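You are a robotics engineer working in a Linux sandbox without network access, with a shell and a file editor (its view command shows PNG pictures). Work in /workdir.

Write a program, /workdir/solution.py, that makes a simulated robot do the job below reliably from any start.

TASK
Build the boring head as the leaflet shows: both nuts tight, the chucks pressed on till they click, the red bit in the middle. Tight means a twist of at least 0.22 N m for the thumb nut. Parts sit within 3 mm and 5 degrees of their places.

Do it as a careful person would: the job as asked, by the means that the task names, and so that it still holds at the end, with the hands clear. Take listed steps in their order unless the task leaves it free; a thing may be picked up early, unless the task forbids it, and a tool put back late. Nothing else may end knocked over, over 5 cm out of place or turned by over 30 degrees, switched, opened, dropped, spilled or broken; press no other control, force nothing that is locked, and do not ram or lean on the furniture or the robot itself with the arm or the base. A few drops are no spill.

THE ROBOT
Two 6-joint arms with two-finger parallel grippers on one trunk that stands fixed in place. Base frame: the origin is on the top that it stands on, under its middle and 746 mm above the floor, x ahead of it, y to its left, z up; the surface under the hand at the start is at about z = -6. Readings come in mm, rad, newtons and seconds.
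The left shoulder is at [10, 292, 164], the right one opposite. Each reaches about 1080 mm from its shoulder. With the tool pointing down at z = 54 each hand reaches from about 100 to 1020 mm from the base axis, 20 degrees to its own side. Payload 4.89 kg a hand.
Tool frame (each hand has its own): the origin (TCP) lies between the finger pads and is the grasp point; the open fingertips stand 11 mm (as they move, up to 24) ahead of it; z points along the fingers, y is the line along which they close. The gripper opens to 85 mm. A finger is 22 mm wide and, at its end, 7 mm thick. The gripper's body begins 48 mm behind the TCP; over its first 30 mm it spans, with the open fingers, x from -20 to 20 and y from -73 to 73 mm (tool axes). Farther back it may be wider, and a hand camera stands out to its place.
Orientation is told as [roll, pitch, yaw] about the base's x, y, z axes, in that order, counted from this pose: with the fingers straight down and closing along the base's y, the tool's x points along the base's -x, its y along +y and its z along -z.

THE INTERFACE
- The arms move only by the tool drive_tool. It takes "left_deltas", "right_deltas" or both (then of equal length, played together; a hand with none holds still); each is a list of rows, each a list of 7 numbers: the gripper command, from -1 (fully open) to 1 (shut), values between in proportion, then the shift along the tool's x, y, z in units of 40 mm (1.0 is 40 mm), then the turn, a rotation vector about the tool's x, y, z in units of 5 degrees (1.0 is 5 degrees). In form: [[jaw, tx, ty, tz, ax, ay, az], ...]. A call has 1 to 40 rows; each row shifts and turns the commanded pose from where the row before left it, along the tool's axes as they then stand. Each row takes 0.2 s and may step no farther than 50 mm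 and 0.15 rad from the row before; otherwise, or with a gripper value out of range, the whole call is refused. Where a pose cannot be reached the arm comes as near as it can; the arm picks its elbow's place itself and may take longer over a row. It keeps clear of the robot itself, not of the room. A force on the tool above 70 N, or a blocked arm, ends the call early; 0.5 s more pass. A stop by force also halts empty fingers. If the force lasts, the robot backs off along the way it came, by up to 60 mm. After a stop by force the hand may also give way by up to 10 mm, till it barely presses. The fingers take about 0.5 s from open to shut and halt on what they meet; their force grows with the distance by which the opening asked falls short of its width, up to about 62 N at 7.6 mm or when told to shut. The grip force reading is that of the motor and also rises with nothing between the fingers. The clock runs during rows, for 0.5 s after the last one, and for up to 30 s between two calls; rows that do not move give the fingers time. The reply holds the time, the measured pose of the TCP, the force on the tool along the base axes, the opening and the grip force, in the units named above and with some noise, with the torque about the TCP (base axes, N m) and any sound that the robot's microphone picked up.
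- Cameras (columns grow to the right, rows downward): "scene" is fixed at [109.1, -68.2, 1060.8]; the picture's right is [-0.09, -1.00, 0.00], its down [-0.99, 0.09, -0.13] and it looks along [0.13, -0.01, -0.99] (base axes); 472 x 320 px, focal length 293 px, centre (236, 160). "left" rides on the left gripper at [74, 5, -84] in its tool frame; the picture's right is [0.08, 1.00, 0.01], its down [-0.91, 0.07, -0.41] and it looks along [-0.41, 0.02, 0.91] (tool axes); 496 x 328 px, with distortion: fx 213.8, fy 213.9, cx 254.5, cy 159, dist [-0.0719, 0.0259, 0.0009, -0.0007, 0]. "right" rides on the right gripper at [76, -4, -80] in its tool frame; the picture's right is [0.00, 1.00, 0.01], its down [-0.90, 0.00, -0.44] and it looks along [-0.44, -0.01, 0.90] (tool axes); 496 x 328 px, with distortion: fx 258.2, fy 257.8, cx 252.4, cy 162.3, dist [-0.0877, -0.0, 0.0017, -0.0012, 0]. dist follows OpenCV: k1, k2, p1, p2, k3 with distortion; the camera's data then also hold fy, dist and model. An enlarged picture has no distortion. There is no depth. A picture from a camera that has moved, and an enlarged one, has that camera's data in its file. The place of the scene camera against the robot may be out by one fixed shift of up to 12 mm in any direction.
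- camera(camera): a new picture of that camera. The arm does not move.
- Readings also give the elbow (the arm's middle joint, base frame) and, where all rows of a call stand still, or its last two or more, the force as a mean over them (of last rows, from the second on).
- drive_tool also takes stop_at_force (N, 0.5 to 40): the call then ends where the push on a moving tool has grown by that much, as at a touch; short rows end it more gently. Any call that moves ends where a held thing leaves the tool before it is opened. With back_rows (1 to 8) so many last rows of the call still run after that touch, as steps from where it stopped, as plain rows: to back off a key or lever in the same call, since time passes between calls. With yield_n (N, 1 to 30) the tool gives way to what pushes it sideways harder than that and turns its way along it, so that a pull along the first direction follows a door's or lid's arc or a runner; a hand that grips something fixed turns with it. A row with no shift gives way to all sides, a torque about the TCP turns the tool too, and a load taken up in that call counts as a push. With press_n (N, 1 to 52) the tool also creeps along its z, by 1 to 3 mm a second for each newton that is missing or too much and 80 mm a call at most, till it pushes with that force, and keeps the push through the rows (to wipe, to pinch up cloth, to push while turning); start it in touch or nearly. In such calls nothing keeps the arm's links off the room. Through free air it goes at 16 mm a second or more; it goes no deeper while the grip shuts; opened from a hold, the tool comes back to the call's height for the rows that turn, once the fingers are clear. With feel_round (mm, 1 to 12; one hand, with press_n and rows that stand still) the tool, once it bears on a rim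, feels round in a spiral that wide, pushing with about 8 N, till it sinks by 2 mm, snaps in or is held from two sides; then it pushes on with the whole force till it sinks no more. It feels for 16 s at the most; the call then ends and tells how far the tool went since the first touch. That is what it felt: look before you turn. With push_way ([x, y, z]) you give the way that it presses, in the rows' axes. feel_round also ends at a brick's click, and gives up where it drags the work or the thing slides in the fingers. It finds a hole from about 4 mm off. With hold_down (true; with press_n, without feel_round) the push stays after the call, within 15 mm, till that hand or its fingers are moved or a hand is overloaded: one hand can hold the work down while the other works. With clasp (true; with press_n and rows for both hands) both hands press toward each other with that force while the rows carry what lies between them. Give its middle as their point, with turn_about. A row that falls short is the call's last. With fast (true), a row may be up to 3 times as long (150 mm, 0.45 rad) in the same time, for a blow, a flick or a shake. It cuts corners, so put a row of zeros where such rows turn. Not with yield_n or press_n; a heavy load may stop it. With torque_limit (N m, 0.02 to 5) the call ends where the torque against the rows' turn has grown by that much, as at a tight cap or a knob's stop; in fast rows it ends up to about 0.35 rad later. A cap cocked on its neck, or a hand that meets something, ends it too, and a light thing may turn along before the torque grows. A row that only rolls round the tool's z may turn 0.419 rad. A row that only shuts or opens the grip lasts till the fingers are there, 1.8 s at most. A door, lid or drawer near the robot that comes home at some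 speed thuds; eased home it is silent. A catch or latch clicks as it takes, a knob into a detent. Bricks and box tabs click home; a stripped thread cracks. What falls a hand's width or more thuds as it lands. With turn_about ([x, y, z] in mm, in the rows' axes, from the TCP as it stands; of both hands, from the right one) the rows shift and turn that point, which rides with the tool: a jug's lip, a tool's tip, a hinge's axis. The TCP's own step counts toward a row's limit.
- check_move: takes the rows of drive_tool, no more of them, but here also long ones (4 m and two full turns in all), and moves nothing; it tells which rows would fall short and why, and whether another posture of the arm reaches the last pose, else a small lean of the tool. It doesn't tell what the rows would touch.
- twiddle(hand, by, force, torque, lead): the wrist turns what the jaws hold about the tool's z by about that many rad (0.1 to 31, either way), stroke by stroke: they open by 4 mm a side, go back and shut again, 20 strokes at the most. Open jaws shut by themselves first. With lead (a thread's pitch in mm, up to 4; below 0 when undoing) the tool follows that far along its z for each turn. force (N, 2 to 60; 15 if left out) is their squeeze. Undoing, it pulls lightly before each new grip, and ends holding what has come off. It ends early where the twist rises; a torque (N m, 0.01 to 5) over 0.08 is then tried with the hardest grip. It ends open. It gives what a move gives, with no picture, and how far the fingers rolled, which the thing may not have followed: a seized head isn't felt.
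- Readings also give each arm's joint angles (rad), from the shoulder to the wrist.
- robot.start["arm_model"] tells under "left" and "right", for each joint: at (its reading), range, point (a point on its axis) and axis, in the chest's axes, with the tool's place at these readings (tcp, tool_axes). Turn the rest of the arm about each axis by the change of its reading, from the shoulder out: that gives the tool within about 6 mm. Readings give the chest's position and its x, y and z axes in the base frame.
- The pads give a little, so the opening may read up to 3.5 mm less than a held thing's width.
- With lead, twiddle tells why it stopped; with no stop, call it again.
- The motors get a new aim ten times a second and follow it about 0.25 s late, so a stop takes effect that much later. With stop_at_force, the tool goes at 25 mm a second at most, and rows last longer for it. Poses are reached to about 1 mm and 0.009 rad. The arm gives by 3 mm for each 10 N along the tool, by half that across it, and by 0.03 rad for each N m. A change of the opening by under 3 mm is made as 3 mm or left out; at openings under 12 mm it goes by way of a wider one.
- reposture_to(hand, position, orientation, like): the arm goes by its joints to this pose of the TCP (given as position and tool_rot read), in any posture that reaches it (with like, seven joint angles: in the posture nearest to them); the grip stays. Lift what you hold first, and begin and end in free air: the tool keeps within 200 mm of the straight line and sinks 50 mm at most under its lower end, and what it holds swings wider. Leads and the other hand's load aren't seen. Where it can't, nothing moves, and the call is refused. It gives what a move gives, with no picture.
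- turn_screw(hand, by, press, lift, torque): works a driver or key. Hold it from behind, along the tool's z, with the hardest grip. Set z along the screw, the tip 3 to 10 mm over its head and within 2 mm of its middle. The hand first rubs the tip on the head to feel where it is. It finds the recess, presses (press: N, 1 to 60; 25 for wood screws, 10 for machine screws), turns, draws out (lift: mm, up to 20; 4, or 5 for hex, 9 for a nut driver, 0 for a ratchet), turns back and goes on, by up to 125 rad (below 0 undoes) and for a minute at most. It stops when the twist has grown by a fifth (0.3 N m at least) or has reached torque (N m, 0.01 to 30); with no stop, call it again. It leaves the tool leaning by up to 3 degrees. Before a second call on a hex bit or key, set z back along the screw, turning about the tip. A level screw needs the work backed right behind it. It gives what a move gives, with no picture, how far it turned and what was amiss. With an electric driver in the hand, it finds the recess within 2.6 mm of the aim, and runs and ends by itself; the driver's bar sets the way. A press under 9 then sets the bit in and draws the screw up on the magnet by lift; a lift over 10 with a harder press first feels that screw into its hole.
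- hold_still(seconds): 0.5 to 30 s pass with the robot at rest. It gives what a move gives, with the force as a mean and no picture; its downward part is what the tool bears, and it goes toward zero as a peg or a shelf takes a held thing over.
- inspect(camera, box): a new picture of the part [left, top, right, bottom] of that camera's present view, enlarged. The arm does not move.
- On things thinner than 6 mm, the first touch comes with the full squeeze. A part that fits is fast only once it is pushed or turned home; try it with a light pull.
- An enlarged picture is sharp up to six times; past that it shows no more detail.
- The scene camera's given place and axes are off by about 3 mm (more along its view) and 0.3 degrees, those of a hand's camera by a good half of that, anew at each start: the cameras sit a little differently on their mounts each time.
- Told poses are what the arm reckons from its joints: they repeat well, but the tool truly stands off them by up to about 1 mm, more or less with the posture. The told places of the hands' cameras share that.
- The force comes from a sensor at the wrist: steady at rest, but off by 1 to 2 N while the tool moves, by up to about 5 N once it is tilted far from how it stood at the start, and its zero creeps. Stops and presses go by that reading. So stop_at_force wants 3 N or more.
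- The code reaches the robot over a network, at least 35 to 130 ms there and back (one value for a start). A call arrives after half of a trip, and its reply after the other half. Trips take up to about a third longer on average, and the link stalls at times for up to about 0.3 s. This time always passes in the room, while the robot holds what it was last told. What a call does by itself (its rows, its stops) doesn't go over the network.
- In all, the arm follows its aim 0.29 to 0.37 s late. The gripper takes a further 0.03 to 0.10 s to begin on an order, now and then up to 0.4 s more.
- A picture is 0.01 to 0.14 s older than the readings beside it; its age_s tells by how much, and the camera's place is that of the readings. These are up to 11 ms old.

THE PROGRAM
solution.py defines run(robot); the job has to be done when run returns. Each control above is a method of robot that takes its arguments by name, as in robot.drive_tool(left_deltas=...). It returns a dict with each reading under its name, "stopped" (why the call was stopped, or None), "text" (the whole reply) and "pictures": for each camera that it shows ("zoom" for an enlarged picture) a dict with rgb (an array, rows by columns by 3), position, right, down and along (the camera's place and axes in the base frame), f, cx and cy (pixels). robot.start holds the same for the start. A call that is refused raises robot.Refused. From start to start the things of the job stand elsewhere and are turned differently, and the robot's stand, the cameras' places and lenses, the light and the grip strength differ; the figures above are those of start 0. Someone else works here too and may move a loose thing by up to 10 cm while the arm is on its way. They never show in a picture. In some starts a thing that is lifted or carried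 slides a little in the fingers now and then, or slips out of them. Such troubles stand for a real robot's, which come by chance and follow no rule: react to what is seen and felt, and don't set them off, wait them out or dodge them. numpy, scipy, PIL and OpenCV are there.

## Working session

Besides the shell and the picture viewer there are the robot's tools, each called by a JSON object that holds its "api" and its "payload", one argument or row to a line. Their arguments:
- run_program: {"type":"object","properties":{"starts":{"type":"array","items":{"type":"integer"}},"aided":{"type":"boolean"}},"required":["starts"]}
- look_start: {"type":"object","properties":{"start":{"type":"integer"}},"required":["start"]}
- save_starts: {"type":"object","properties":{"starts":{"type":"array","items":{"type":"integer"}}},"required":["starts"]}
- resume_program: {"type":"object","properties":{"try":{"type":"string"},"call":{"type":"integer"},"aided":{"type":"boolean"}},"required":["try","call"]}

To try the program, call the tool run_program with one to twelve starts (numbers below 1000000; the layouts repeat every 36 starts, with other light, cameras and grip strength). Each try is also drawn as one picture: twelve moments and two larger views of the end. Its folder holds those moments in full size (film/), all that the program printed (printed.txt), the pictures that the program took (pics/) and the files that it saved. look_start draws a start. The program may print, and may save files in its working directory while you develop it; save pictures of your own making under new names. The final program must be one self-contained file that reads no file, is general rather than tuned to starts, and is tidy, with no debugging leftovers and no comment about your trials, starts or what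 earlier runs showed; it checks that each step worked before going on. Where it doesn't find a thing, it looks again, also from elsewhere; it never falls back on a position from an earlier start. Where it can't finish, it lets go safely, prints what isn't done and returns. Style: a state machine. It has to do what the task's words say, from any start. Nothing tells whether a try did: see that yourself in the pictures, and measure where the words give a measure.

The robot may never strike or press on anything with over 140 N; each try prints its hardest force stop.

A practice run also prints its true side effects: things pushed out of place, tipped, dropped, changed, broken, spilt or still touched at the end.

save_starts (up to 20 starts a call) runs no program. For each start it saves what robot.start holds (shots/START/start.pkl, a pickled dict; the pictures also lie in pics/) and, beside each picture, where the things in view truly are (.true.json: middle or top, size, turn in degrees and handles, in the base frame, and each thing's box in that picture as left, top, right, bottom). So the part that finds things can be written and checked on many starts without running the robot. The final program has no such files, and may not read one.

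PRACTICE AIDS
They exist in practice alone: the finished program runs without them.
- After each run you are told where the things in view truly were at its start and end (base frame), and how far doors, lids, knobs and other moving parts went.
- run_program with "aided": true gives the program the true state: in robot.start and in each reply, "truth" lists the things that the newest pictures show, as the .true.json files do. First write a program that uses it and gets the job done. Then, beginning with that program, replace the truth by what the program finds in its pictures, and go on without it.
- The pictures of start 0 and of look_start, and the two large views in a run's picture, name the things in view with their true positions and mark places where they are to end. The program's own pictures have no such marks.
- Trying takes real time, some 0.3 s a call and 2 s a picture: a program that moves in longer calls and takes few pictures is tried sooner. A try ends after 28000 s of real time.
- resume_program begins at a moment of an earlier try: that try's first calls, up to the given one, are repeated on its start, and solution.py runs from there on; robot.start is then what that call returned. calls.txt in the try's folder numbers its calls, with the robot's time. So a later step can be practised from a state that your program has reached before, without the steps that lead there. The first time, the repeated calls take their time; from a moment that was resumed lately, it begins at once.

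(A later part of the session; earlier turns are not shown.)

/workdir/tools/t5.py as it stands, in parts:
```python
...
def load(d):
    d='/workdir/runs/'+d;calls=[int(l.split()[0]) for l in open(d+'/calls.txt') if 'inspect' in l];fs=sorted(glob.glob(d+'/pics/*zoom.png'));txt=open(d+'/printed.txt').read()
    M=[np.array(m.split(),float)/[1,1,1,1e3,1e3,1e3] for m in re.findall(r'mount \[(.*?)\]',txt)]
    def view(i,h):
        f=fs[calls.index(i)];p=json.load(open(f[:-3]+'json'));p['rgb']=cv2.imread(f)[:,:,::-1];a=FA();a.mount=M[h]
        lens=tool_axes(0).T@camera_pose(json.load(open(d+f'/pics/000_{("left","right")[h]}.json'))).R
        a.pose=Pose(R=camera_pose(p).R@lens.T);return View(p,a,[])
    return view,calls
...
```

```bash
cd /workdir && cat src/50_planning.py; sed -n 419,440p src/60_job.py
```

```text
# ---------------------------------------------------------------- planning

CRUISE_GAP, ARM_GAP, LINK_GAP, CRUISE_FLOOR, HOVER = 12.0, 12.0, 24.0, 72.0, 55.0
DETOURS = ((360, 140), (450, -200))
SKEWS = np.array([0, 12, -12, 24, -24]) * DEG
# Ways to look at a point: the tool's pitch and the line of sight's slant to the fingers in degrees, and a cost.
VANTAGES = ((18, 14, 0), (0, 22, 1), (-22, 22, 2), (22, 5, 3), (45, 22, 3), (40, 8, 4))
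LOW_VANTAGES = ((-40, 22, 0), (-28, 34, 1), (-30, 24, 3))
PARK_BEARINGS = np.array([-18, -7, 5, 17, 40, 65, 95, 125]) * DEG


class Aim(NamedTuple):
    """A pose for the tool, and the one in free air to which the hand comes first, as wide as the opening."""
    tool: Pose
    hover: Pose
    opening: float = WIDE_OPEN


class Plan(NamedTuple):
    """An aim for a grasp, with its cost, its load and whether that can go straight to the seat."""
    cost: float
    tool: Pose
    hover: Pose
    grip: Grip
    opening: float
    load: Load
    direct: bool = False


def grasps(part, grip, most_lean=50, step=15):
    """The tool's poses for a grip on a part as it lies."""
    spins = np.arange(2) * np.pi if part.kind.large else heading(Z @ part.pose.R) + np.arange(0, 360, step) * DEG
    for spin, lean, aside in product(spins, {grip.lean, -grip.lean}, {grip.aside, -grip.aside}):
        axes = tool_axes(spin, lean * DEG) @ turn(Z, grip.roll * DEG)
        back = [aside, 0, fingertip(grip.width * part.scale) - grip.beyond * part.scale]
        tool = part.pose * Pose(grip.height * part.scale * Z - axes @ back, axes)
        if angle_between(tool.z, -Z) < most_lean * DEG:
            yield tool


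class Trip:
    """The search for a way from where the hand is to a goal; each sort of route is a list of poses, or None."""

    LEVERS = np.array([700, 700, 600, 350, 300, 120])

    def __init__(self, space, goal, opening):
        self.space, self.arm, self.opening = space, space.arm, opening
        self.ends = self.start, self.goal = space.arm.pose, goal
        self.rooms = np.array([space.room(end, opening) for end in self.ends])

    def apart(self, pose):
        return np.array([norm((pose.p - end.p)[:2]) for end in self.ends])

    def is_clear(self, pose):
        """Whether there is room at a pose; near the ends, little more is asked for than there is at them."""
        return self.space.room(pose, self.opening) > min(CRUISE_GAP, *(self.rooms + 0.1 * self.apart(pose) - 3))

    def is_aloft(self, pose):
        """Whether the hand points down and is high enough to pass over what may lie on the table unseen."""
        heights = [end.p[2] - 5 for end in self.ends] + 0.25 * self.apart(pose)
        return pose.z[2] < -0.4 and pose.p[2] > min(self.space.scene.table + 2 * CRUISE_FLOOR, *heights)

    def swings(self, stops, height):
        """Poses from stop to stop at one height, with all joints turning evenly."""
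        joints = [self.arm.joints(Pose([*stop.p[:2], height], stop.R), 0.15) for stop in stops]
        if any(q is None for q in joints):
            return []
        steps = [q for a, b in zip(joints, joints[1:]) for q in np.linspace(a, b, int(np.abs(b - a).max() / 0.125) + 2)]
        return [Pose([*pose.p[:2], height], pose.R) for pose in map(self.arm.tool_at, steps)]

    def plain_route(self):
        """Up, across and down, as low as may be."""
        vias = [[]] + [[Pose([x, y * self.arm.side, 0], tool_axes(0))] for x, y in DETOURS]
        low, high = sorted(end.p[2] for end in self.ends)
        heights = [*(high + np.array([0, 35, 70, 120, 190, 280])), *np.arange(low, high, 45)[::-1]]
        for via, height in product(vias, heights):
            across = self.swings([self.start, *via, self.goal], height)
            poses = through([self.start, *across, self.goal], ROW_SHIFT, ROW_TWIST)
            if across and all(map(self.is_clear, poses)):
                return poses
        return None

    def steps(self, q, target):
        return list(np.linspace(q, target, int(norm((target - q) * self.LEVERS) / 16) + 2)[1:])

    def advance(self, q, target):
        """The joint angles up to which the straight way toward the target is free."""
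        for step in self.steps(q, target):
            pose = self.arm.tool_at(step)
            if not (self.is_aloft(pose) and self.is_clear(pose)):
                break
            q = step
        return q

    def winding_route(self):
        """Found by growing trees of joint moves from both ends till they meet."""
        ends = [self.arm.joints(end, 0.15) for end in self.ends]
        if any(q is None for q in ends) or self.rooms[1] < 0:
            return None
        low, high = np.maximum(np.min(ends, 0) - 0.7, JOINT_LOW), np.minimum(np.max(ends, 0) + 0.7, JOINT_HIGH)
        trees = [[[q]] for q in ends]
        for number, target in enumerate(np.random.default_rng(0).uniform(low, high, (300, 6))):
            for tree in trees[::1 if number % 2 else -1]:
                branch = tree[norm((np.array([b[-1] for b in tree]) - target) * self.LEVERS, axis=1).argmin()]
                target = self.advance(branch[-1], target)
                tree.append(branch + [target])
            there, back = trees[0][-1], trees[1][-1]
            if np.allclose(there[-1], back[-1]):
                poses = map(self.arm.tool_at, self.straightened(there + back[-2::-1]))
                return through([self.start, *poses, self.goal], ROW_SHIFT, ROW_TWIST)
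        return None

    def straightened(self, corners):
        """Small steps along the corners of a way, cutting across wherever that is free."""
        for last in range(len(corners) - 1, 0, -1):
            if last == 1 or np.allclose(self.advance(corners[0], corners[last]), corners[last]):
                return self.steps(corners[0], corners[last]) + self.straightened(corners[last:])
        return []


class Space:
    """The room in which an arm can move, with one part left out and the other hand at some pose.

    All of the hand but the fingers' ends counts as thicker by the margin,
    and the links keep an extra gap to the table and the things on it.
    """

    def __init__(self, arm, scene, without=None, other_at=None, margin=4.0):
        self.arm, self.scene, self.other_at, self.margin = arm, scene, other_at, margin
        self.other_arm = arm.other.bodies(other_at, ARM_GAP)
        self.bodies = scene.besides(without) + scene.fixtures + TRUNK + self.other_arm
        self.middles, self.radii = np.array([b.middle for b in self.bodies]), np.array([b.radius for b in self.bodies])

    def gaps(self, tool, opening, load=None, leeway=0.0):
        """The free room at points all over the hand, the outer links and the load."""
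        q = self.arm.joints(tool, leeway)
        if q is None:
            return np.array([-99.0])
        points, bulky = self.arm.hand_points(round(opening))
        needs = self.margin * bulky
        if load:
            carried = load.part.at(load.hold).surface(8)
            points, needs = np.vstack([points, carried]), np.r_[needs, np.zeros(len(carried))]
        links = self.arm.links(q)
        points = tool.out(points)
        gaps = np.min([link_body(*link).distance(points) for link in links[:2]], axis=0)
        for start, end, radius in links[2:]:
            inset = 0.6 * radius * unit(end - start)
            points = np.vstack([points, np.linspace(start + inset, end - inset, 9)])
            needs, gaps = np.r_[needs, 9 * [radius]], np.r_[gaps, 9 * [999]]
        extra = LINK_GAP * (needs > self.margin)
        gaps = np.minimum(gaps, points[:, 2] - self.scene.table - extra)
        apart = np.sqrt((points ** 2).sum(1) - 2 * self.middles @ points.T + (self.middles ** 2).sum(1)[:, None] + 1e-6)
        for body in compress(self.bodies, (apart - needs - extra).min(1) < self.radii + 20):
            gaps = np.minimum(gaps, body.distance(points, needs + extra + 20) - extra * isinstance(body, Thing))
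        return gaps - needs

    def crowding(self, tool, opening, least):
        """A cost for how near things come to the hand; infinite where they come nearer than the least."""
        gaps = self.gaps(tool, opening)
        return np.sqrt(np.sum(ramp(gaps, 7, 0) ** 2)) / 2 if gaps.min() > least else np.inf

    def nearness(self, tool, opening):
        """A cost for coming within the berth that the robot keeps around its shoulders."""
        points = tool.out(self.arm.hand_points(round(opening))[0])
        shoulders = TRUNK[2:] + self.arm.bodies(tool)[:1] + self.other_arm[:1]
        return 40 * ramp(min(body.distance(points, 40).min() for body in shoulders), 34, 18)

    def room(self, tool, opening):
        """The least free room around the arm and its load."""
        return self.gaps(tool, opening, self.arm.load, 0.15).min()

    def effort(self, tool, q=None):
        """A cost for the joints' way to a pose."""
        goal = self.arm.joints(tool)
        return np.inf if goal is None else 0.4 * np.abs(goal - (self.arm.q if q is None else q)).max()

    def reach(self, aims):
        """Takes the hand to the hover of the first aim that the arm can get to; returns that aim, or None."""
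        aims, again = tee(aims)
        for route, choice in ((Trip.plain_route, aims), (Trip.winding_route, islice(again, 4))):
            for aim in choice:
                poses = route(Trip(self, aim.hover, aim.opening))
                if poses and self.arm.can_follow(poses + [aim.tool]):
                    self.arm.follow(poses, None if self.arm.load else aim.opening)
                    return aim
        return None

    def withdraw(self, height):
        """Lifts the hand by the height, or by as much of it as is free: straight up, or else back along the fingers."""
        arm, start = self.arm, self.arm.pose
        least = min(self.room(start, arm.opening), 5) - 3
        for lift, way in product(np.arange(height, 0, -20), (Z, start.z / min(start.z[2], -0.5))):
            poses = start.steps_to(start.shifted(lift * way), GENTLE_SHIFT, ROW_TWIST)
            if all(self.room(pose, arm.opening) > least for pose in poses) and arm.can_follow(poses):
                return arm.follow(poses)

    def parking(self, clear_of=None):
        """A pose off to the side, if asked turned so that the shoulder leaves the room over a point free."""
        def room(pose):
            column = clear_of + np.outer(np.arange(0, 400, 40), Z)
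            return min(170, *(body.distance(column, 200).min() for body in arm.bodies(pose)[1:]))

        def is_off_wall(pose):
            return all(wall.distance(body.surface(40)).min() > 25 for body in arm.bodies(pose))

        arm, wall = self.arm, self.scene.fixtures[0]
        poses = [Pose(arm.shoulder + turn(Z, a) @ [335, 0, 240], tool_axes(a)) for a in arm.side * PARK_BEARINGS]
        poses[1:] = takewhile(is_off_wall, poses[1:])
        usual = poses[:4][-1]
        return usual if clear_of is None else max([usual] + poses, key=room)

    def vantage(self, point, distance, yaw, pitch, slant):
        """The tool's pose from which the camera sees the point at a slant from the fingers' direction."""
        axes = tool_axes(yaw, pitch)
        return Pose(point - axes @ (self.arm.lens.p + distance * turn(Y, -slant) @ Z), axes)

    def face(self, point, distance, vantages=VANTAGES, away_from=None):
        """Brings the camera to where it sees the point, if asked from another side than a given eye."""
        options = []
        for yaw, (pitch, slant, cost), farther in product(range(0, 360, 30), vantages, (0, 1, 2)):
            tool = self.vantage(point, distance + 80 * farther, yaw * DEG, pitch * DEG, slant * DEG)
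            if away_from is None or angle_between(tool.out(self.arm.lens.p) - point, away_from - point) > 20 * DEG:
                options.append((cost + 1.5 * farther + self.effort(tool), tool))
        tools = (tool for _, tool in sorted(options, key=lambda option: option[0])
                 if self.gaps(tool, WIDE_OPEN).min() > CRUISE_GAP and self.in_sight(point, tool))
        return self.reach(Aim(tool, tool) for tool in islice(tools, 20))

    def in_sight(self, point, tool):
        own = [link_body(*link) for link in self.arm.links(self.arm.joints(tool))[:2]]
        points, eye = point + circle(18, 10), tool.out(self.arm.lens.p)
        return not any(body.hides(points, eye).any() for body in own + TRUNK + self.arm.other.bodies())

    def way_in(self, tool, opening):
        """A pose from which the hand can go straight to the given one: over it, behind it, or None."""
        for way in (Z, -tool.z):
            if all(self.gaps(tool.shifted(d * way), opening).min() > 0.3 for d in (8, 20, 35, HOVER)):
                return tool.shifted(HOVER * way)
        return None

    def seatings(self, load, poses, q=None):
        """Costs and poses of the tool for the load at one of the poses, the best first."""
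        tools = [load.tool_for(pose) for pose in poses]
        options = [(self.effort(t, q) + self.crowding(t.shifted(2.5 * Z), load.width + 8, 0), t) for t in tools]
        return sorted((option for option in options if option[0] < np.inf), key=lambda option: option[0])

    def free_spots(self, part):
        """Places with room all around, near a part's way to the housing; new ones if it is laid again and again."""
        near = (part.middle + self.scene.bench.p) / 2
        spots = Chart.GRID[::7, ::7][cv2.erode(self.scene.top.astype(np.uint8), np.ones((41, 41)))[::7, ::7] > 0]
        spots = spots + self.scene.table * Z
        room = np.min([body.distance(spots + 10 * Z, 200) - (70 if body in TRUNK or body.radius > 200 else 0)
                       for body in self.bodies], axis=0)
        costs = norm(spots - near, axis=1) / 8 - np.minimum(room, 65)
        costs[norm(spots - self.arm.shoulder, axis=1) < 340] += 999
        for spot in part.laid_at[1:][-3:]:
            costs[norm((spots - spot)[:, :2], axis=1) < 80] = np.inf
        for _ in range(7):
            spot = spots[costs.argmin()]
            costs[norm(spots - spot, axis=1) < 100] = np.inf
            yield spot

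    def set_downs(self, load, tool, spots):
        """The ways to lay the load on one of the spots, the handiest rest first: its number and the tool's pose."""
        for (number, tilt), spot in product(enumerate(load.part.kind.rests), spots):
            axes = turn(Y, tilt) @ turn(Z, -heading(Z @ load.hold.R))
            if angle_between(load.tool_for(Pose(R=axes)).z, -Z) > 52 * DEG or not stable(load.part.kind, tilt):
                continue
            poses = [load.part.at(Pose(R=turn(Z, yaw * DEG) @ axes)).resting(spot).pose for yaw in range(0, 360, 30)]
            goals = (goal for _, goal in self.seatings(load, poses, self.arm.joints(tool, 0.15)))
            for goal in islice((goal for goal in goals if self.is_handy(load.part.at(goal * load.hold))), 3):
                yield number, goal

    def is_handy(self, part):
        """Whether there is ample room for the best grip that a part allows as it lies."""
        for grip in GRIPS[part.kind]:
            tools = [tool for tool in grasps(part, grip) if abs(tool.R[2, 1]) < 0.1]
            if tools:
                return any(all(self.gaps(tool.spun(part.middle, angle).shifted(4 * Z), grip.width + 14).min() > 4.3
                               for angle in SKEWS[:3]) for tool in tools)
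        return False

    def plans(self, part, seat_poses):
        """Grasps of a part, the best first; where good ones are few, also tight ones and ones askew to it."""
        plans = self.options(part, seat_poses, 15, [0])
        if part.troubles + len(part.laid_at) > 1 or sum(plan.cost < 45 for plan in plans) < 4:
            tight = Space(self.arm, self.scene, None, self.other_at, 0)
            more = tight.options(part, seat_poses, 5, SKEWS if part.pose.tilt > 45 * DEG else [0])
            plans += [plan._replace(cost=plan.cost + 15) for plan in more]
        return sorted(plans, key=lambda plan: plan.cost)

    def options(self, part, seat_poses, step, skews):
        """Grasps with which a part can go to its seat or be laid down; one that is askew turns it as it shuts."""
        plans, around = [], Space(self.arm, self.scene, part, self.other_at)
        spots, outlooks = list(around.free_spots(part)), {}
        for skew, grip in product(skews, GRIPS[part.kind]):
            costs = np.array([plan.cost for plan in plans])
            if sum(costs < grip.cost + 2) > 4 or skew and sum(costs < 55) > 20:
                break
            for plan in sorted(self.approaches(part, grip, step, skew), key=lambda plan: plan.cost)[:16]:
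                key = (grip, *np.round(8 * plan.load.hold.z))
                if key not in outlooks:
                    outlooks[key] = around.outlook(plan.load, plan.tool, seat_poses, spots)
                if outlooks[key] < np.inf:
                    plans.append(plan._replace(cost=plan.cost + outlooks[key], direct=outlooks[key] == 0))
        return plans

    def approaches(self, part, grip, step, skew):
        """The grasps of one sort for which there is room."""
        around, width = Space(self.arm, self.scene, part, self.other_at, self.margin), grip.width * part.scale
        turned = part.at(part.pose.spun(part.out(grip.height * Z), skew))
        plays = (26, 18, 11) if skew else (14, 8, 4.5)
        for tool in (t for t in grasps(turned, grip, 62, step) if around.gaps(t, width).min() > 0.2):
            cost, opening = min((self.crowding(tool, width + play, 0.3) + 14 / play, width + play) for play in plays)
            hover = cost < np.inf and self.way_in(tool, opening)
            if hover:
                cost += grip.cost + self.effort(tool) + self.nearness(tool, opening) + 20 * abs(skew)
                cost += 8 * abs(tool.R[2, 1]) + 20 * ramp(angle_between(tool.z, -Z), 48 * DEG, 62 * DEG)
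                yield Plan(cost, tool, hover, grip, opening, Load(part, tool.inv() * turned.pose, width))

    def outlook(self, load, tool, seat_poses, spots):
        """The cost of what follows a grasp: none if it leads straight to the seat."""
        most_lean = (32 if stable(load.part.kind, 0) else 50) * DEG
        if angle_between(load.hold.z, -Z) < most_lean and self.seatings(load, seat_poses):
            return 0
        return 10 + 15 * next(self.set_downs(load, tool, spots), [np.inf])[0]


    def finish(self):
        arm = self.arm
        if arm.load:
            arm.feel(arm.pose.shifted((self.scene.table - arm.pose.p[2]) * Z), step=4)
        arm.grip(min(WIDE_OPEN, arm.opening + 10))
        self.space().withdraw(self.scene.table + 230 - arm.pose.p[2])
        self.park(arm)
        return State.END


def run(robot):
    Job(robot).run()
```

```bash
cd /workdir && awk 'NR>=75 && NR<=135' runs/029_start107/calls.txt | cut -c1-200 | paste - - - | head -30; ls runs/029_start107/film | head -20
```

```text
75 109.7 s check_move	76 112.6 s drive_tool	77 112.7 s inspect
78 112.8 s check_move	79 117.1 s drive_tool	80 117.1 s inspect
81 117.2 s check_move	82 120.3 s drive_tool	83 120.4 s inspect
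84 120.5 s check_move	85 125.0 s drive_tool	86 125.0 s inspect
87 125.1 s check_move	88 127.8 s drive_tool	89 127.9 s inspect
90 128.3 s check_move	91 129.9 s drive_tool	92 131.4 s drive_tool
93 134.0 s drive_tool	94 134.9 s drive_tool	95 136.3 s drive_tool
96 166.4 s check_move	97 175.1 s drive_tool	98 176.4 s drive_tool
99 176.5 s check_move	100 181.6 s drive_tool	101 181.7 s check_move
102 182.9 s drive_tool	103 183.0 s inspect	104 183.1 s check_move
105 185.0 s drive_tool	106 185.1 s inspect	107 187.1 s check_move
108 190.4 s drive_tool	109 190.5 s inspect	110 190.6 s check_move
111 192.2 s drive_tool	112 192.3 s inspect	113 193.3 s check_move
114 194.9 s drive_tool	115 195.0 s inspect	116 196.0 s check_move
117 197.2 s drive_tool	118 200.7 s drive_tool	119 201.8 s drive_tool
120 203.2 s drive_tool	121 203.3 s check_move	122 204.4 s drive_tool
123 204.6 s check_move	124 208.4 s drive_tool	125 209.5 s drive_tool
126 212.2 s drive_tool	127 215.2 s drive_tool	128 216.7 s drive_tool
129 218.0 s drive_tool	130 218.1 s check_move	131 219.4 s drive_tool
132 220.5 s drive_tool	133 223.2 s drive_tool	134 224.1 s drive_tool
135 227.2 s drive_tool		
00_0s.png
01_31s.png
02_93s.png
03_125s.png
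04_187s.png
05_233s.png
06_344s.png
07_434s.png
08_562s.png
09_713s.png
10_999s.png
11_1134s.png
```

View /workdir/runs/029_start107/film.png

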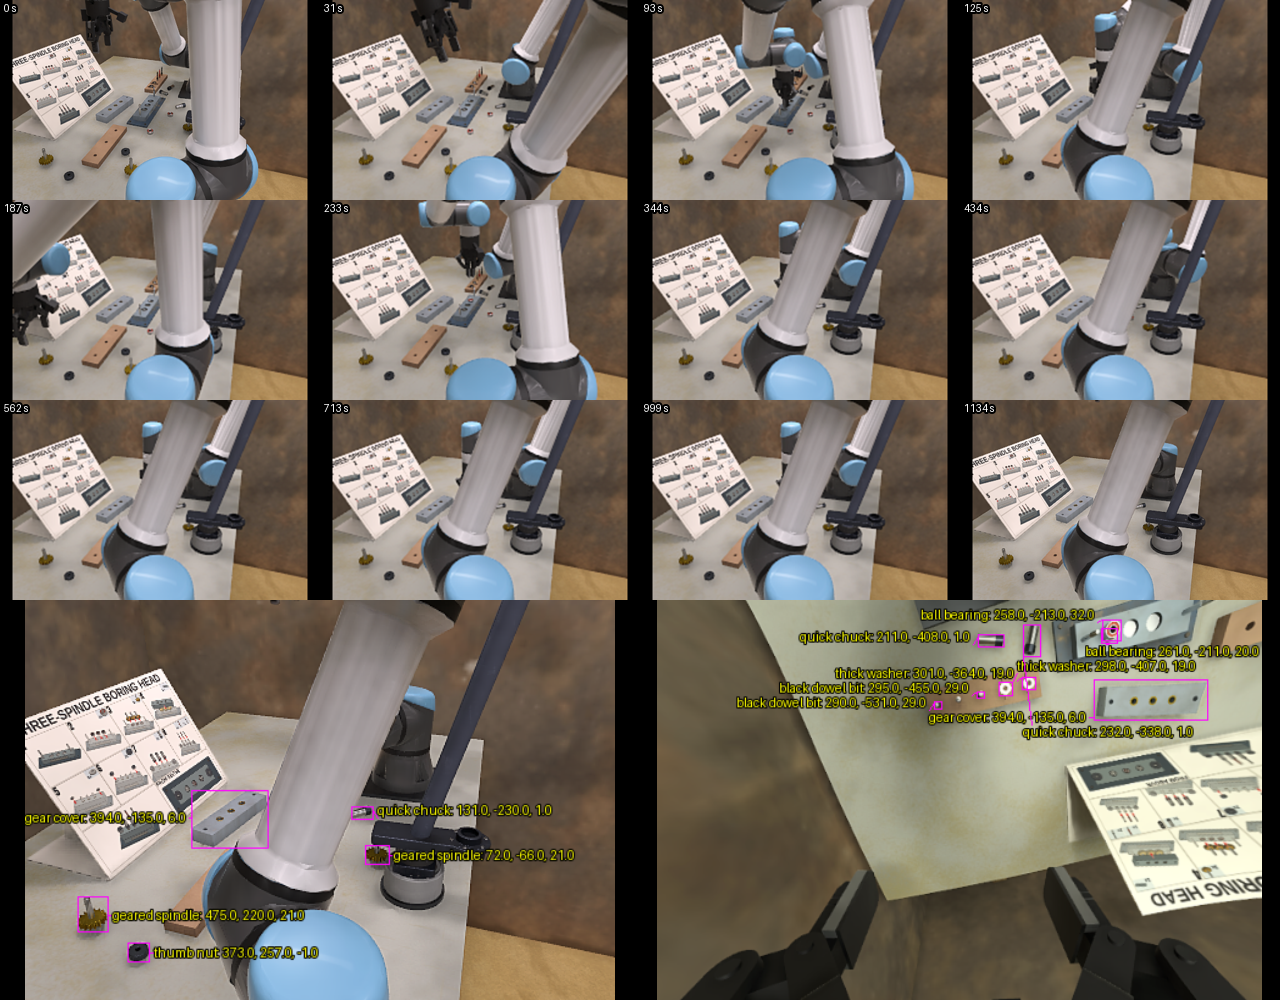

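```bash
cd /workdir && cp -r src src_029 && cp solution.py out/final_029.py && cat tools/exp.sh && cat src/90_dev.py | head -70 && printf '\nLIMIT = 400\n' > exp/short.py && sh tools/exp.sh short
```

```text
cd /workdir; cat src/*.py exp/$1.py > solution.py; python3 -c "import solution"


# ================================================================ development harness
import pickle, time, traceback, sys, re
np.set_printoptions(precision=1, suppress=True, linewidth=220)
LIMIT, MOST_CALLS = 3600, 2000
class _Rec:
    def __init__(s, robot):
        s.robot, s.Refused, s.start, s.log, s.t = robot, robot.Refused, robot.start, [], 0
        s.keep('start', {}, robot.start)
    def keep(s, name, k, r):
        r = dict(r)
        r['pictures'] = {n: dict(p, rgb=cv2.imencode('.png', p['rgb'])[1]) for n, p in r.get('pictures', {}).items() if name in ('camera', 'inspect')}
        s.log.append((name, k, r)); s.t = r.get('time_s', s.t)
    def __getattr__(s, name):
        def call(**k):
            if s.t > LIMIT or len(s.log) > MOST_CALLS or 'JOB' in globals() and (JOB.setbacks > 9 or JOB.steps > 200): raise SystemError('dev limit')
            r = getattr(s.robot, name)(**k); s.keep(name, k, r)
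            h = 'left' if 'left_deltas' in k or k.get('hand') == 'left' else 'right'
            if name == 'check_move':
                if 'every row' not in r['text']: print('     x', len(k[h+'_deltas']), r['text'][:150].replace('\n', ' '))
            elif name in ('drive_tool', 'twiddle'):
                ex = [l for l in r['text'].split('\n') if not l.startswith(('left_', 'right_', 'chest', 'head pan', 'time_s', 'left joints', 'right joints', 'stopped', 'stops so far')) and l != r['stopped']]
                o = ' '.join(f'{a[:5]}{b:.0f}' for a, b in k.items() if a in ('press_n', 'feel_round', 'stop_at_force'))
                st = re.sub(r'stopped in row \d+ \(\w+ hand\): |; the commanded pose.*', '', r['stopped'] or ''); st = 'TOUCH' if 'as much as was asked' in st else 'SANK' if 'it sank' in st else st[:110]
                if ex or o or st: print(f"  #{len(s.log)-1} {name[:2]} {o} p{np.array(r[h+'_position'])} F{np.array(r[h+'_ft_force']).round().astype(int)} o{r[h+'_opening']}", st, re.sub(r'the \w+ tool went since the first touch', '', str(ex or ''))[:200])
            return r
        return call
def _t(t): return f"{t.kind.name} {t.score:.2f} {t.middle} t{t.pose.tilt/DEG:.0f} y{t.pose.yaw/DEG:.0f}"
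_N = {'ball bearing':BEARING,'geared spindle':SPINDLE,'thumb nut':NUT,'quick chuck':CHUCK,'gear cover':COVER,'thick washer':WASHER,'red dowel bit':RED_BIT,'black dowel bit':BLACK_BIT}
def _true(p):
    t = next((e[2].get('truth') for e in JOB.robot.log[::-1] if e[0] == 'drive_tool'), None) or []
    t = [x for x in (t['things'] if isinstance(t, dict) else t) if _N.get(x['name']) is p.kind]
    if not t: return ''
    x = min(t, key=lambda x: norm(x['centre'] - p.middle)); return f"TRUE{x['centre'] - p.middle} t{x['tilt']}"
def _wrap(cls, name, before=None, after=None):
    f = getattr(cls, name)
    def g(self, *a, **k):
        b = before(self, *a) if before else None
        r = f(self, *a, **k)
        if after: after(self, r, b, *a)
        return r
    setattr(cls, name, g)
_SC = []
for _s in State:
    if _s is not State.END:
        _wrap(Job, _s.name.lower(), lambda j, n=_s.name: (_SC.append((len(j.robot.log)-1, n, len(j.scene.todo), [(t.kind.name, t.pose.p, t.pose.R, t.scale, t.score, t in j.scene.seated, t is j.part) for t in j.scene.things])), n != 'CHOOSE' and print(f"{j.robot.t:.0f}s #{len(j.robot.log)-1} >{n} {j.arm.name[0]} {j.part.kind.name if j.part else ''}")))
_wrap(Job, 'calibrate', None, lambda j, r, b: print('   mount', j.arm.mount * [1, 1, 1, 1000, 1000, 1000], 'offset', j.arm.offset, f's {j.scene.scale:.4f}', j.housing.pose.p))
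_wrap(Scene, 'doubt', lambda s, p: print('DOUBT: ', _t(p)))
_wrap(Job, 'touch', None, lambda j, r, b, p, *a: print(f'   touch {r:+.2f}'))
_wrap(Scene, 'find_small', lambda s, *v: list(s.things), lambda s, r, b, v, n, *a: print('   found', '; '.join(_t(t) for t in s.things if t not in b or n == 10 and t.kind.large), 'LACKS', [k.name for k in GRIPS if s.lacks(k)]))
_wrap(Scene, 'confirm', lambda s, p, v: p.middle, lambda s, r, b, p, v: print('   confirm', _t(p), 'moved', p.middle - b, _true(p)))
_wrap(Space, 'plans', lambda *a: time.process_time(), lambda s, r, b, *a: print(f'   plans {len(r)} {time.process_time()-b:.1f}s', *[f'{p.cost:.1f} {tuple(p.grip)[:4]} o{p.opening:.0f} {p.direct}' for p in r[:1]]))
_wrap(Job, 'pick', lambda j: print(f'   PLAN {j.plan.cost:.0f} {tuple(j.plan.grip)[:4]} o{j.plan.opening:.0f} lean{angle_between(j.plan.tool.z, -Z)/DEG:.0f} skew{norm(rotvec((j.plan.tool*j.plan.load.hold).R@j.part.pose.R.T))/DEG:.0f}'))
_wrap(Job, 'insert', None, lambda j, r, b: r is State.FASTEN and print('   foot-home', j.part.kind.name, j.part.pose.p - j.on_seat(j.seat.home)))
_wrap(Job, 'check', None, lambda j, r, b: print('   checked', _true(j.part)))
_fit = fit
def fit(thing, *a, **k):
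    p = thing.pose.p; r = _fit(thing, *a, **k)
    if sys._getframe(1).f_code.co_name in ('check', 'calibrate', 'find_bearing_on'): print('   fit', sys._getframe(1).f_code.co_name, _t(r), 'moved', r.pose.p - p)
    return r
def run(robot):
    rec = _Rec(robot); t0 = time.time()
    try:
        global JOB; JOB = Job(rec); JOB.run()
    except Exception:
        traceback.print_exc(file=sys.stdout)
    print(f'END sim {rec.t:.0f}s real {time.time()-t0:.0f}s cpu {time.process_time():.0f}s')
    pickle.dump(rec.log, open('log.pkl', 'wb')); pickle.dump(_SC, open('scenes.pkl', 'wb')); print('\n' * 3000)
```

{"api": "run_program", "payload": {
  "starts": [107],
  "aided": true
}}

```text
start 107: the program ran to its end; ended at 400 s after 261 calls; force stops 0; side effects: the hand isn't clear of bh spindle1; picture: runs/030_start107/film.png
truly, at the start (base frame, mm): ball bearing middle [208.0, -18.0, -3.0], turned -124.0 degrees; geared spindle middle [475.0, 220.0, 21.0], turned 92.0 degrees; geared spindle middle [72.0, -66.0, 21.0], turned -167.0 degrees; ball bearing middle [161.0, -157.0, -3.0], turned -27.0 degrees; geared spindle middle [203.0, 195.0, 21.0], turned 134.0 degrees; black dowel bit middle [295.0, -455.0, 29.0], turned -94.0 degrees; red dowel bit middle [292.0, -493.0, 29.0], turned -94.0 degrees; black dowel bit middle [290.0, -531.0, 29.0], turned -94.0 degrees; gear cover middle [394.0, -135.0, 6.0], turned 76.0 degrees; thick washer middle [301.0, -364.0, 19.0], turned -94.0 degrees; thick washer middle [298.0, -407.0, 19.0], turned -94.0 degrees; quick chuck middle [131.0, -230.0, 1.0], turned 37.0 degrees; quick chuck middle [232.0, -338.0, 1.0], turned 154.0 degrees; quick chuck middle [211.0, -408.0, 1.0], turned -111.0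 degrees; thumb nut middle [373.0, 257.0, -1.0], turned 2.0 degrees; thumb nut middle [253.0, 115.0, -1.0], turned -149.0 degrees
truly, at the end (base frame, mm): ball bearing middle [261.0, -211.0, 20.0], turned -172.0 degrees; geared spindle middle [475.0, 220.0, 21.0], turned 92.0 degrees; ball bearing middle [265.0, -134.0, 20.0], turned -155.0 degrees; geared spindle middle [72.0, -66.0, 21.0], turned -167.0 degrees; ball bearing middle [263.0, -172.0, 20.0], turned -76.0 degrees; geared spindle middle [203.0, 195.0, 21.0], turned 134.0 degrees; black dowel bit middle [295.0, -455.0, 29.0], turned -94.0 degrees; gear cover middle [394.0, -135.0, 6.0], turned 76.0 degrees; thick washer middle [301.0, -364.0, 19.0], turned -94.0 degrees; thick washer middle [298.0, -407.0, 19.0], turned -94.0 degrees; quick chuck middle [131.0, -230.0, 1.0], turned 37.0 degrees; quick chuck middle [232.0, -338.0, 1.0], turned 154.0 degrees; quick chuck middle [211.0, -408.0, 1.0], turned -111.0 degrees; thumb nut middle [373.0, 257.0, -1.0], turned 2.0 degrees; thumb nut middle [253.0, 115.0, -1.0], turned -149.0 degrees
```

```bash
cd /workdir && grep -v '^$' runs/030_start107/printed.txt | cut -c1-220 | sed -n 1,75p; sed -n 130,175p runs/029_start107/calls.txt | paste - - - - 
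```

```text
0s #2 >SURVEY l 
34s #44 >CALIBRATE l 
     x 10 left hand would fall short: row 7, 8, 9 (row 7: the arm would meet the other arm; short by 3.0 mm and 0.035 rad; no clear posture reaches the last pos
   fit calibrate housing 0.86 [ 263.3 -172.2   25.7] t0 y86 moved [ 2.6  2.7 -6. ]
  #67 dr stop_4 p[ 265.2 -153.5   44. ] F[0 0 1] o0.0 TOUCH 
   touch +4.07
   mount [ 0.5 -0.6 -4.2 -1.8 -0.7  5.1] offset [0. 0. 0.] s 0.9570 [ 263.3 -172.2   -8.5]
90s #69 >CALIBRATE l 
   fit calibrate housing 0.82 [ 263.  -173.1   28.2] t0 y86 moved [-0.4 -0.9 -1.6]
  #93 dr stop_4 p[ 264.5 -154.9   44. ] F[ 0 -1  1] o0.0 TOUCH 
   touch +1.56
   fit calibrate leaflet 0.64 [ 577.5 -114.9  122.6] t60 y173 moved [3.2 1.2 0.6]
   fit calibrate board 0.68 [ 293.6 -446.     2.9] t0 y86 moved [1.2 0.6 1.9]
   fit calibrate board 0.73 [330.4  93.3   0.9] t0 y86 moved [ 0.4 -0.3 -0.1]
   fit calibrate cover 0.72 [ 393.4 -135.6    6.1] t0 y76 moved [2.2 2.1 0.2]
   found housing 1.00 [ 263.3 -172.2   29.8] t0 y86; leaflet 0.64 [ 577.5 -114.9  122.6] t60 y173; board 0.73 [330.4  93.3   0.9] t0 y86; cover 0.72 [ 393.4 -135.6    6.1] t0 y76; rack 1.00 [ 293.6 -446.     6.3] t0 y86;
   mount [-1.   1.6 -1.6  2.8  0.4  1.3] offset [0.4 0.9 0. ] s 0.9570 [ 263.3 -172.2   -8.5]
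131s #95 >SEARCH r 
   confirm spindle 0.76 [474.9 220.1  21.7] t0 y13 moved [0.4 0.8 0.9] TRUE[ 0.1 -0.1 -0.7] t0
179s #106 >EXAMINE l bearing
   plans 16 0.3s 1.7 (26, 5, 0, 0) o39 True
   plans 16 0.3s 2.0 (26, 5, 0, 0) o39 True
   confirm bearing 0.82 [207.7 -18.3  -2.8] t0 y-0 moved [-0.2 -0.1 -0.1] TRUE[ 0.3  0.3 -0.2] t0
186s #112 >APPROACH l bearing
   plans 16 0.4s 1.4 (26, 5, 0, 0) o39 True
   confirm bearing 0.82 [207.7 -18.2  -2.8] t0 y-0 moved [0. 0. 0.] TRUE[ 0.3  0.2 -0.2] t0
   plans 16 0.4s 1.4 (26, 5, 0, 0) o39 True
   PLAN 1 (26, 5, 0, 0) o39 lean0 skew0
190s #117 >PICK l bearing
  #118 dr stop_5 p[208.  -18.8  19.6] F[0 0 1] o39.2  
198s #122 >INSERT l bearing
  #126 dr stop_7 p[ 261.4 -210.8   46.1] F[ 1 -1 -1] o24.8 TOUCH 
  #127 dr press22 p[ 261.1 -210.8   44. ] F[-2  1 22] o24.8  
   foot-home bearing [ 0.1 -0.1  1.6]
211s #129 >FASTEN l bearing
  #133 dr stop_4 p[ 259.8 -209.8   51.6] F[0 0 2] o0.0 TOUCH 
  #135 dr press52 p[ 260.3 -210.5   49.6] F[ 1  2 54] o0.0  
FASTEN: the left hand did not get where it was sent (out of reach)
223s #137 >RECOVER l bearing
225s #140 >EXAMINE l bearing
   plans 28 2.9s 20.7 (26, 7.6, 0, 0) o39 True
   plans 14 0.3s 6.1 (26, 7.6, 0, 0) o39 True
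   confirm bearing 0.85 [ 260.9 -210.6   19.7] t0 y-48 moved [ 0.2 -0.2 -1.1] TRUE[ 0.1 -0.4  0.3] t0
238s #148 >FASTEN l bearing
  #152 dr stop_4 p[ 261.1 -209.8   49.7] F[0 0 1] o0.0 TOUCH 
  #154 dr press52 p[ 261.2 -209.7   49.6] F[-1 -2 50] o0.0  
   touch -0.14
250s #156 >CHECK l bearing
   fit check bearing 0.83 [ 260.7 -210.8   20.2] t0 y-48 moved [ 0.  -0.4  0. ]
The bearing at -38 mm is seated.
   checked TRUE[ 0.3 -0.6 -0.2] t0
252s #159 >EXAMINE l bearing
   plans 43 1.9s 19.1 (26, 13.9, 30, 8) o39 False
   plans 16 0.4s 1.8 (26, 5, 0, 0) o39 True
   confirm bearing 0.77 [ 161.6 -156.7   -2.8] t0 y-0 moved [ 1.2  0.3 -0. ] TRUE[-0.6 -0.3 -0.2] t0
271s #167 >APPROACH r bearing
   plans 16 0.4s 1.5 (26, 5, 0, 0) o39 True
   confirm bearing 0.77 [ 161.6 -156.7   -2.8] t0 y0 moved [-0. -0.  0.] TRUE[-0.6 -0.3 -0.2] t0
   plans 16 0.4s 1.5 (26, 5, 0, 0) o39 True
   PLAN 1 (26, 5, 0, 0) o39 lean0 skew0
276s #172 >PICK r bearing
  #173 dr stop_5 p[ 161.1 -157.2   20.5] F[0 0 0] o38.8  
283s #177 >INSERT r bearing
  #181 dr stop_7 p[ 263.4 -172.6   44.1] F[0 0 1] o24.8 TOUCH 
   foot-home bearing [0.4 0.4 0.6]
293s #183 >FASTEN r bearing
  #187 dr stop_4 p[ 263.5 -172.9   49.6] F[0 0 0] o0.0 TOUCH 
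  #189 dr press52 p[ 263.9 -172.7   49.5] F[ 0 -1 53] o0.0  
   touch -0.24
304s #191 >CHECK r bearing
   fit check bearing 0.80 [ 263.3 -172.2   19.3] t0 y-49 moved [-0.  -0.  -0.9]
The bearing at +0 mm is seated.
   checked TRUE[-0.3  0.2 -0.2] t0
307s #194 >EXAMINE r bearing
   plans 45 1.6s 17.9 (26, 4.5, 15, 0) o39 False
130 218.1 s check_move	131 219.4 s drive_tool	132 220.5 s drive_tool	133 223.2 s drive_tool
134 224.1 s drive_tool	135 227.2 s drive_tool	136 228.2 s drive_tool	137 229.7 s drive_tool
138 230.8 s drive_tool	139 230.8 s check_move	140 232.5 s drive_tool	141 236.1 s check_move
142 238.0 s drive_tool	143 238.9 s check_move	144 242.6 s drive_tool	145 242.7 s inspect
146 242.8 s check_move	147 245.1 s drive_tool	148 245.2 s inspect	149 245.7 s check_move
150 247.4 s drive_tool	151 248.9 s drive_tool	152 251.6 s drive_tool	153 252.5 s drive_tool
154 255.5 s drive_tool	155 256.4 s drive_tool	156 257.9 s drive_tool	157 258.9 s drive_tool
158 259.0 s check_move	159 260.7 s drive_tool	160 263.2 s check_move	161 271.3 s drive_tool
162 271.4 s check_move	163 276.9 s drive_tool	164 276.9 s inspect	165 277.1 s check_move
166 278.8 s drive_tool	167 278.8 s inspect	168 279.6 s check_move	169 280.8 s drive_tool
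170 280.9 s inspect	171 281.8 s check_move	172 283.1 s drive_tool	173 286.6 s drive_tool
174 287.6 s drive_tool	175 289.1 s drive_tool		
```

```bash
cd /workdir && python3 - <<'E'
import pickle, numpy as np
np.set_printoptions(precision=2, suppress=True, linewidth=200)
L=pickle.load(open('runs/030_start107/log.pkl','rb'))
for i in range(130,141):
    n,k,r=L[i]
    print(i,n,len(k.get('left_deltas',[])),np.array(r.get('left_position',0)),np.array(r.get('left_tool_rot',0)),np.array(r.get('right_position',0)),r.get('stopped'),[l for l in r['text'].split('\n') if not l.startswith(('left_','right_','chest','head pan','time_s','left joints','right joints'))])
print(np.array(L[137][1]['left_deltas'])); print(np.array(L[137][2]['left_joint angles']),np.array(L[137][2]['right_joint angles']))
E
```

```text
130 check_move 3 0 0 0 None ['every row is in reach']
131 drive_tool 3 [ 260.  -210.2   73.2] [ 0.   -0.   -0.85] [ 382.7 -519.3  403.1] None []
132 drive_tool 1 [ 260.  -210.2   73.1] [ 0.   -0.   -0.85] [ 382.7 -519.3  403.1] None []
133 drive_tool 11 [ 259.8 -209.8   51.6] [ 0.   -0.   -0.85] [ 382.7 -519.3  403.1] stopped in row 10 (left hand): the force on the tool changed by as much as was asked; the commanded pose now lies on the row's line, as far along as the tool got ["stopped in row 10 (left hand): the force on the tool changed by as much as was asked; the commanded pose now lies on the row's line, as far along as the tool got"]
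134 drive_tool 1 [ 259.8 -209.8   51.6] [ 0.   -0.   -0.85] [ 382.7 -519.3  403.1] None []
135 drive_tool 12 [ 260.3 -210.5   49.6] [-0.   -0.   -0.85] [ 382.6 -519.2  403.5] None []
136 drive_tool 1 [ 260.3 -210.5   49.6] [-0.   -0.   -0.85] [ 382.6 -519.2  403.5] None []
137 drive_tool 4 [ 258.2 -207.3   79.2] [ 0.01  0.01 -0.85] [ 382.8 -519.3  403.1] None []
138 drive_tool 1 [ 258.3 -207.3   79.2] [-0.    0.02 -0.85] [ 382.7 -519.3  403.1] None []
139 check_move 4 0 0 0 None ['every row is in reach']
140 drive_tool 5 [ 258.  -207.1  159.7] [-0.    0.02 -0.85] [ 382.7 -519.3  403.1] None []
[[ 1.   -0.   -0.   -0.46  0.    0.    0.  ]
 [ 1.   -0.   -0.   -0.46  0.    0.    0.  ]
 [ 1.   -0.   -0.   -0.46  0.    0.    0.  ]
 [ 1.    0.    0.    0.    0.    0.    0.  ]]
[1.06 0.53 0.   1.6  2.12 1.57 0.21] [-0.71 -0.42  0.    1.75  1.33  1.57 -0.42]
```

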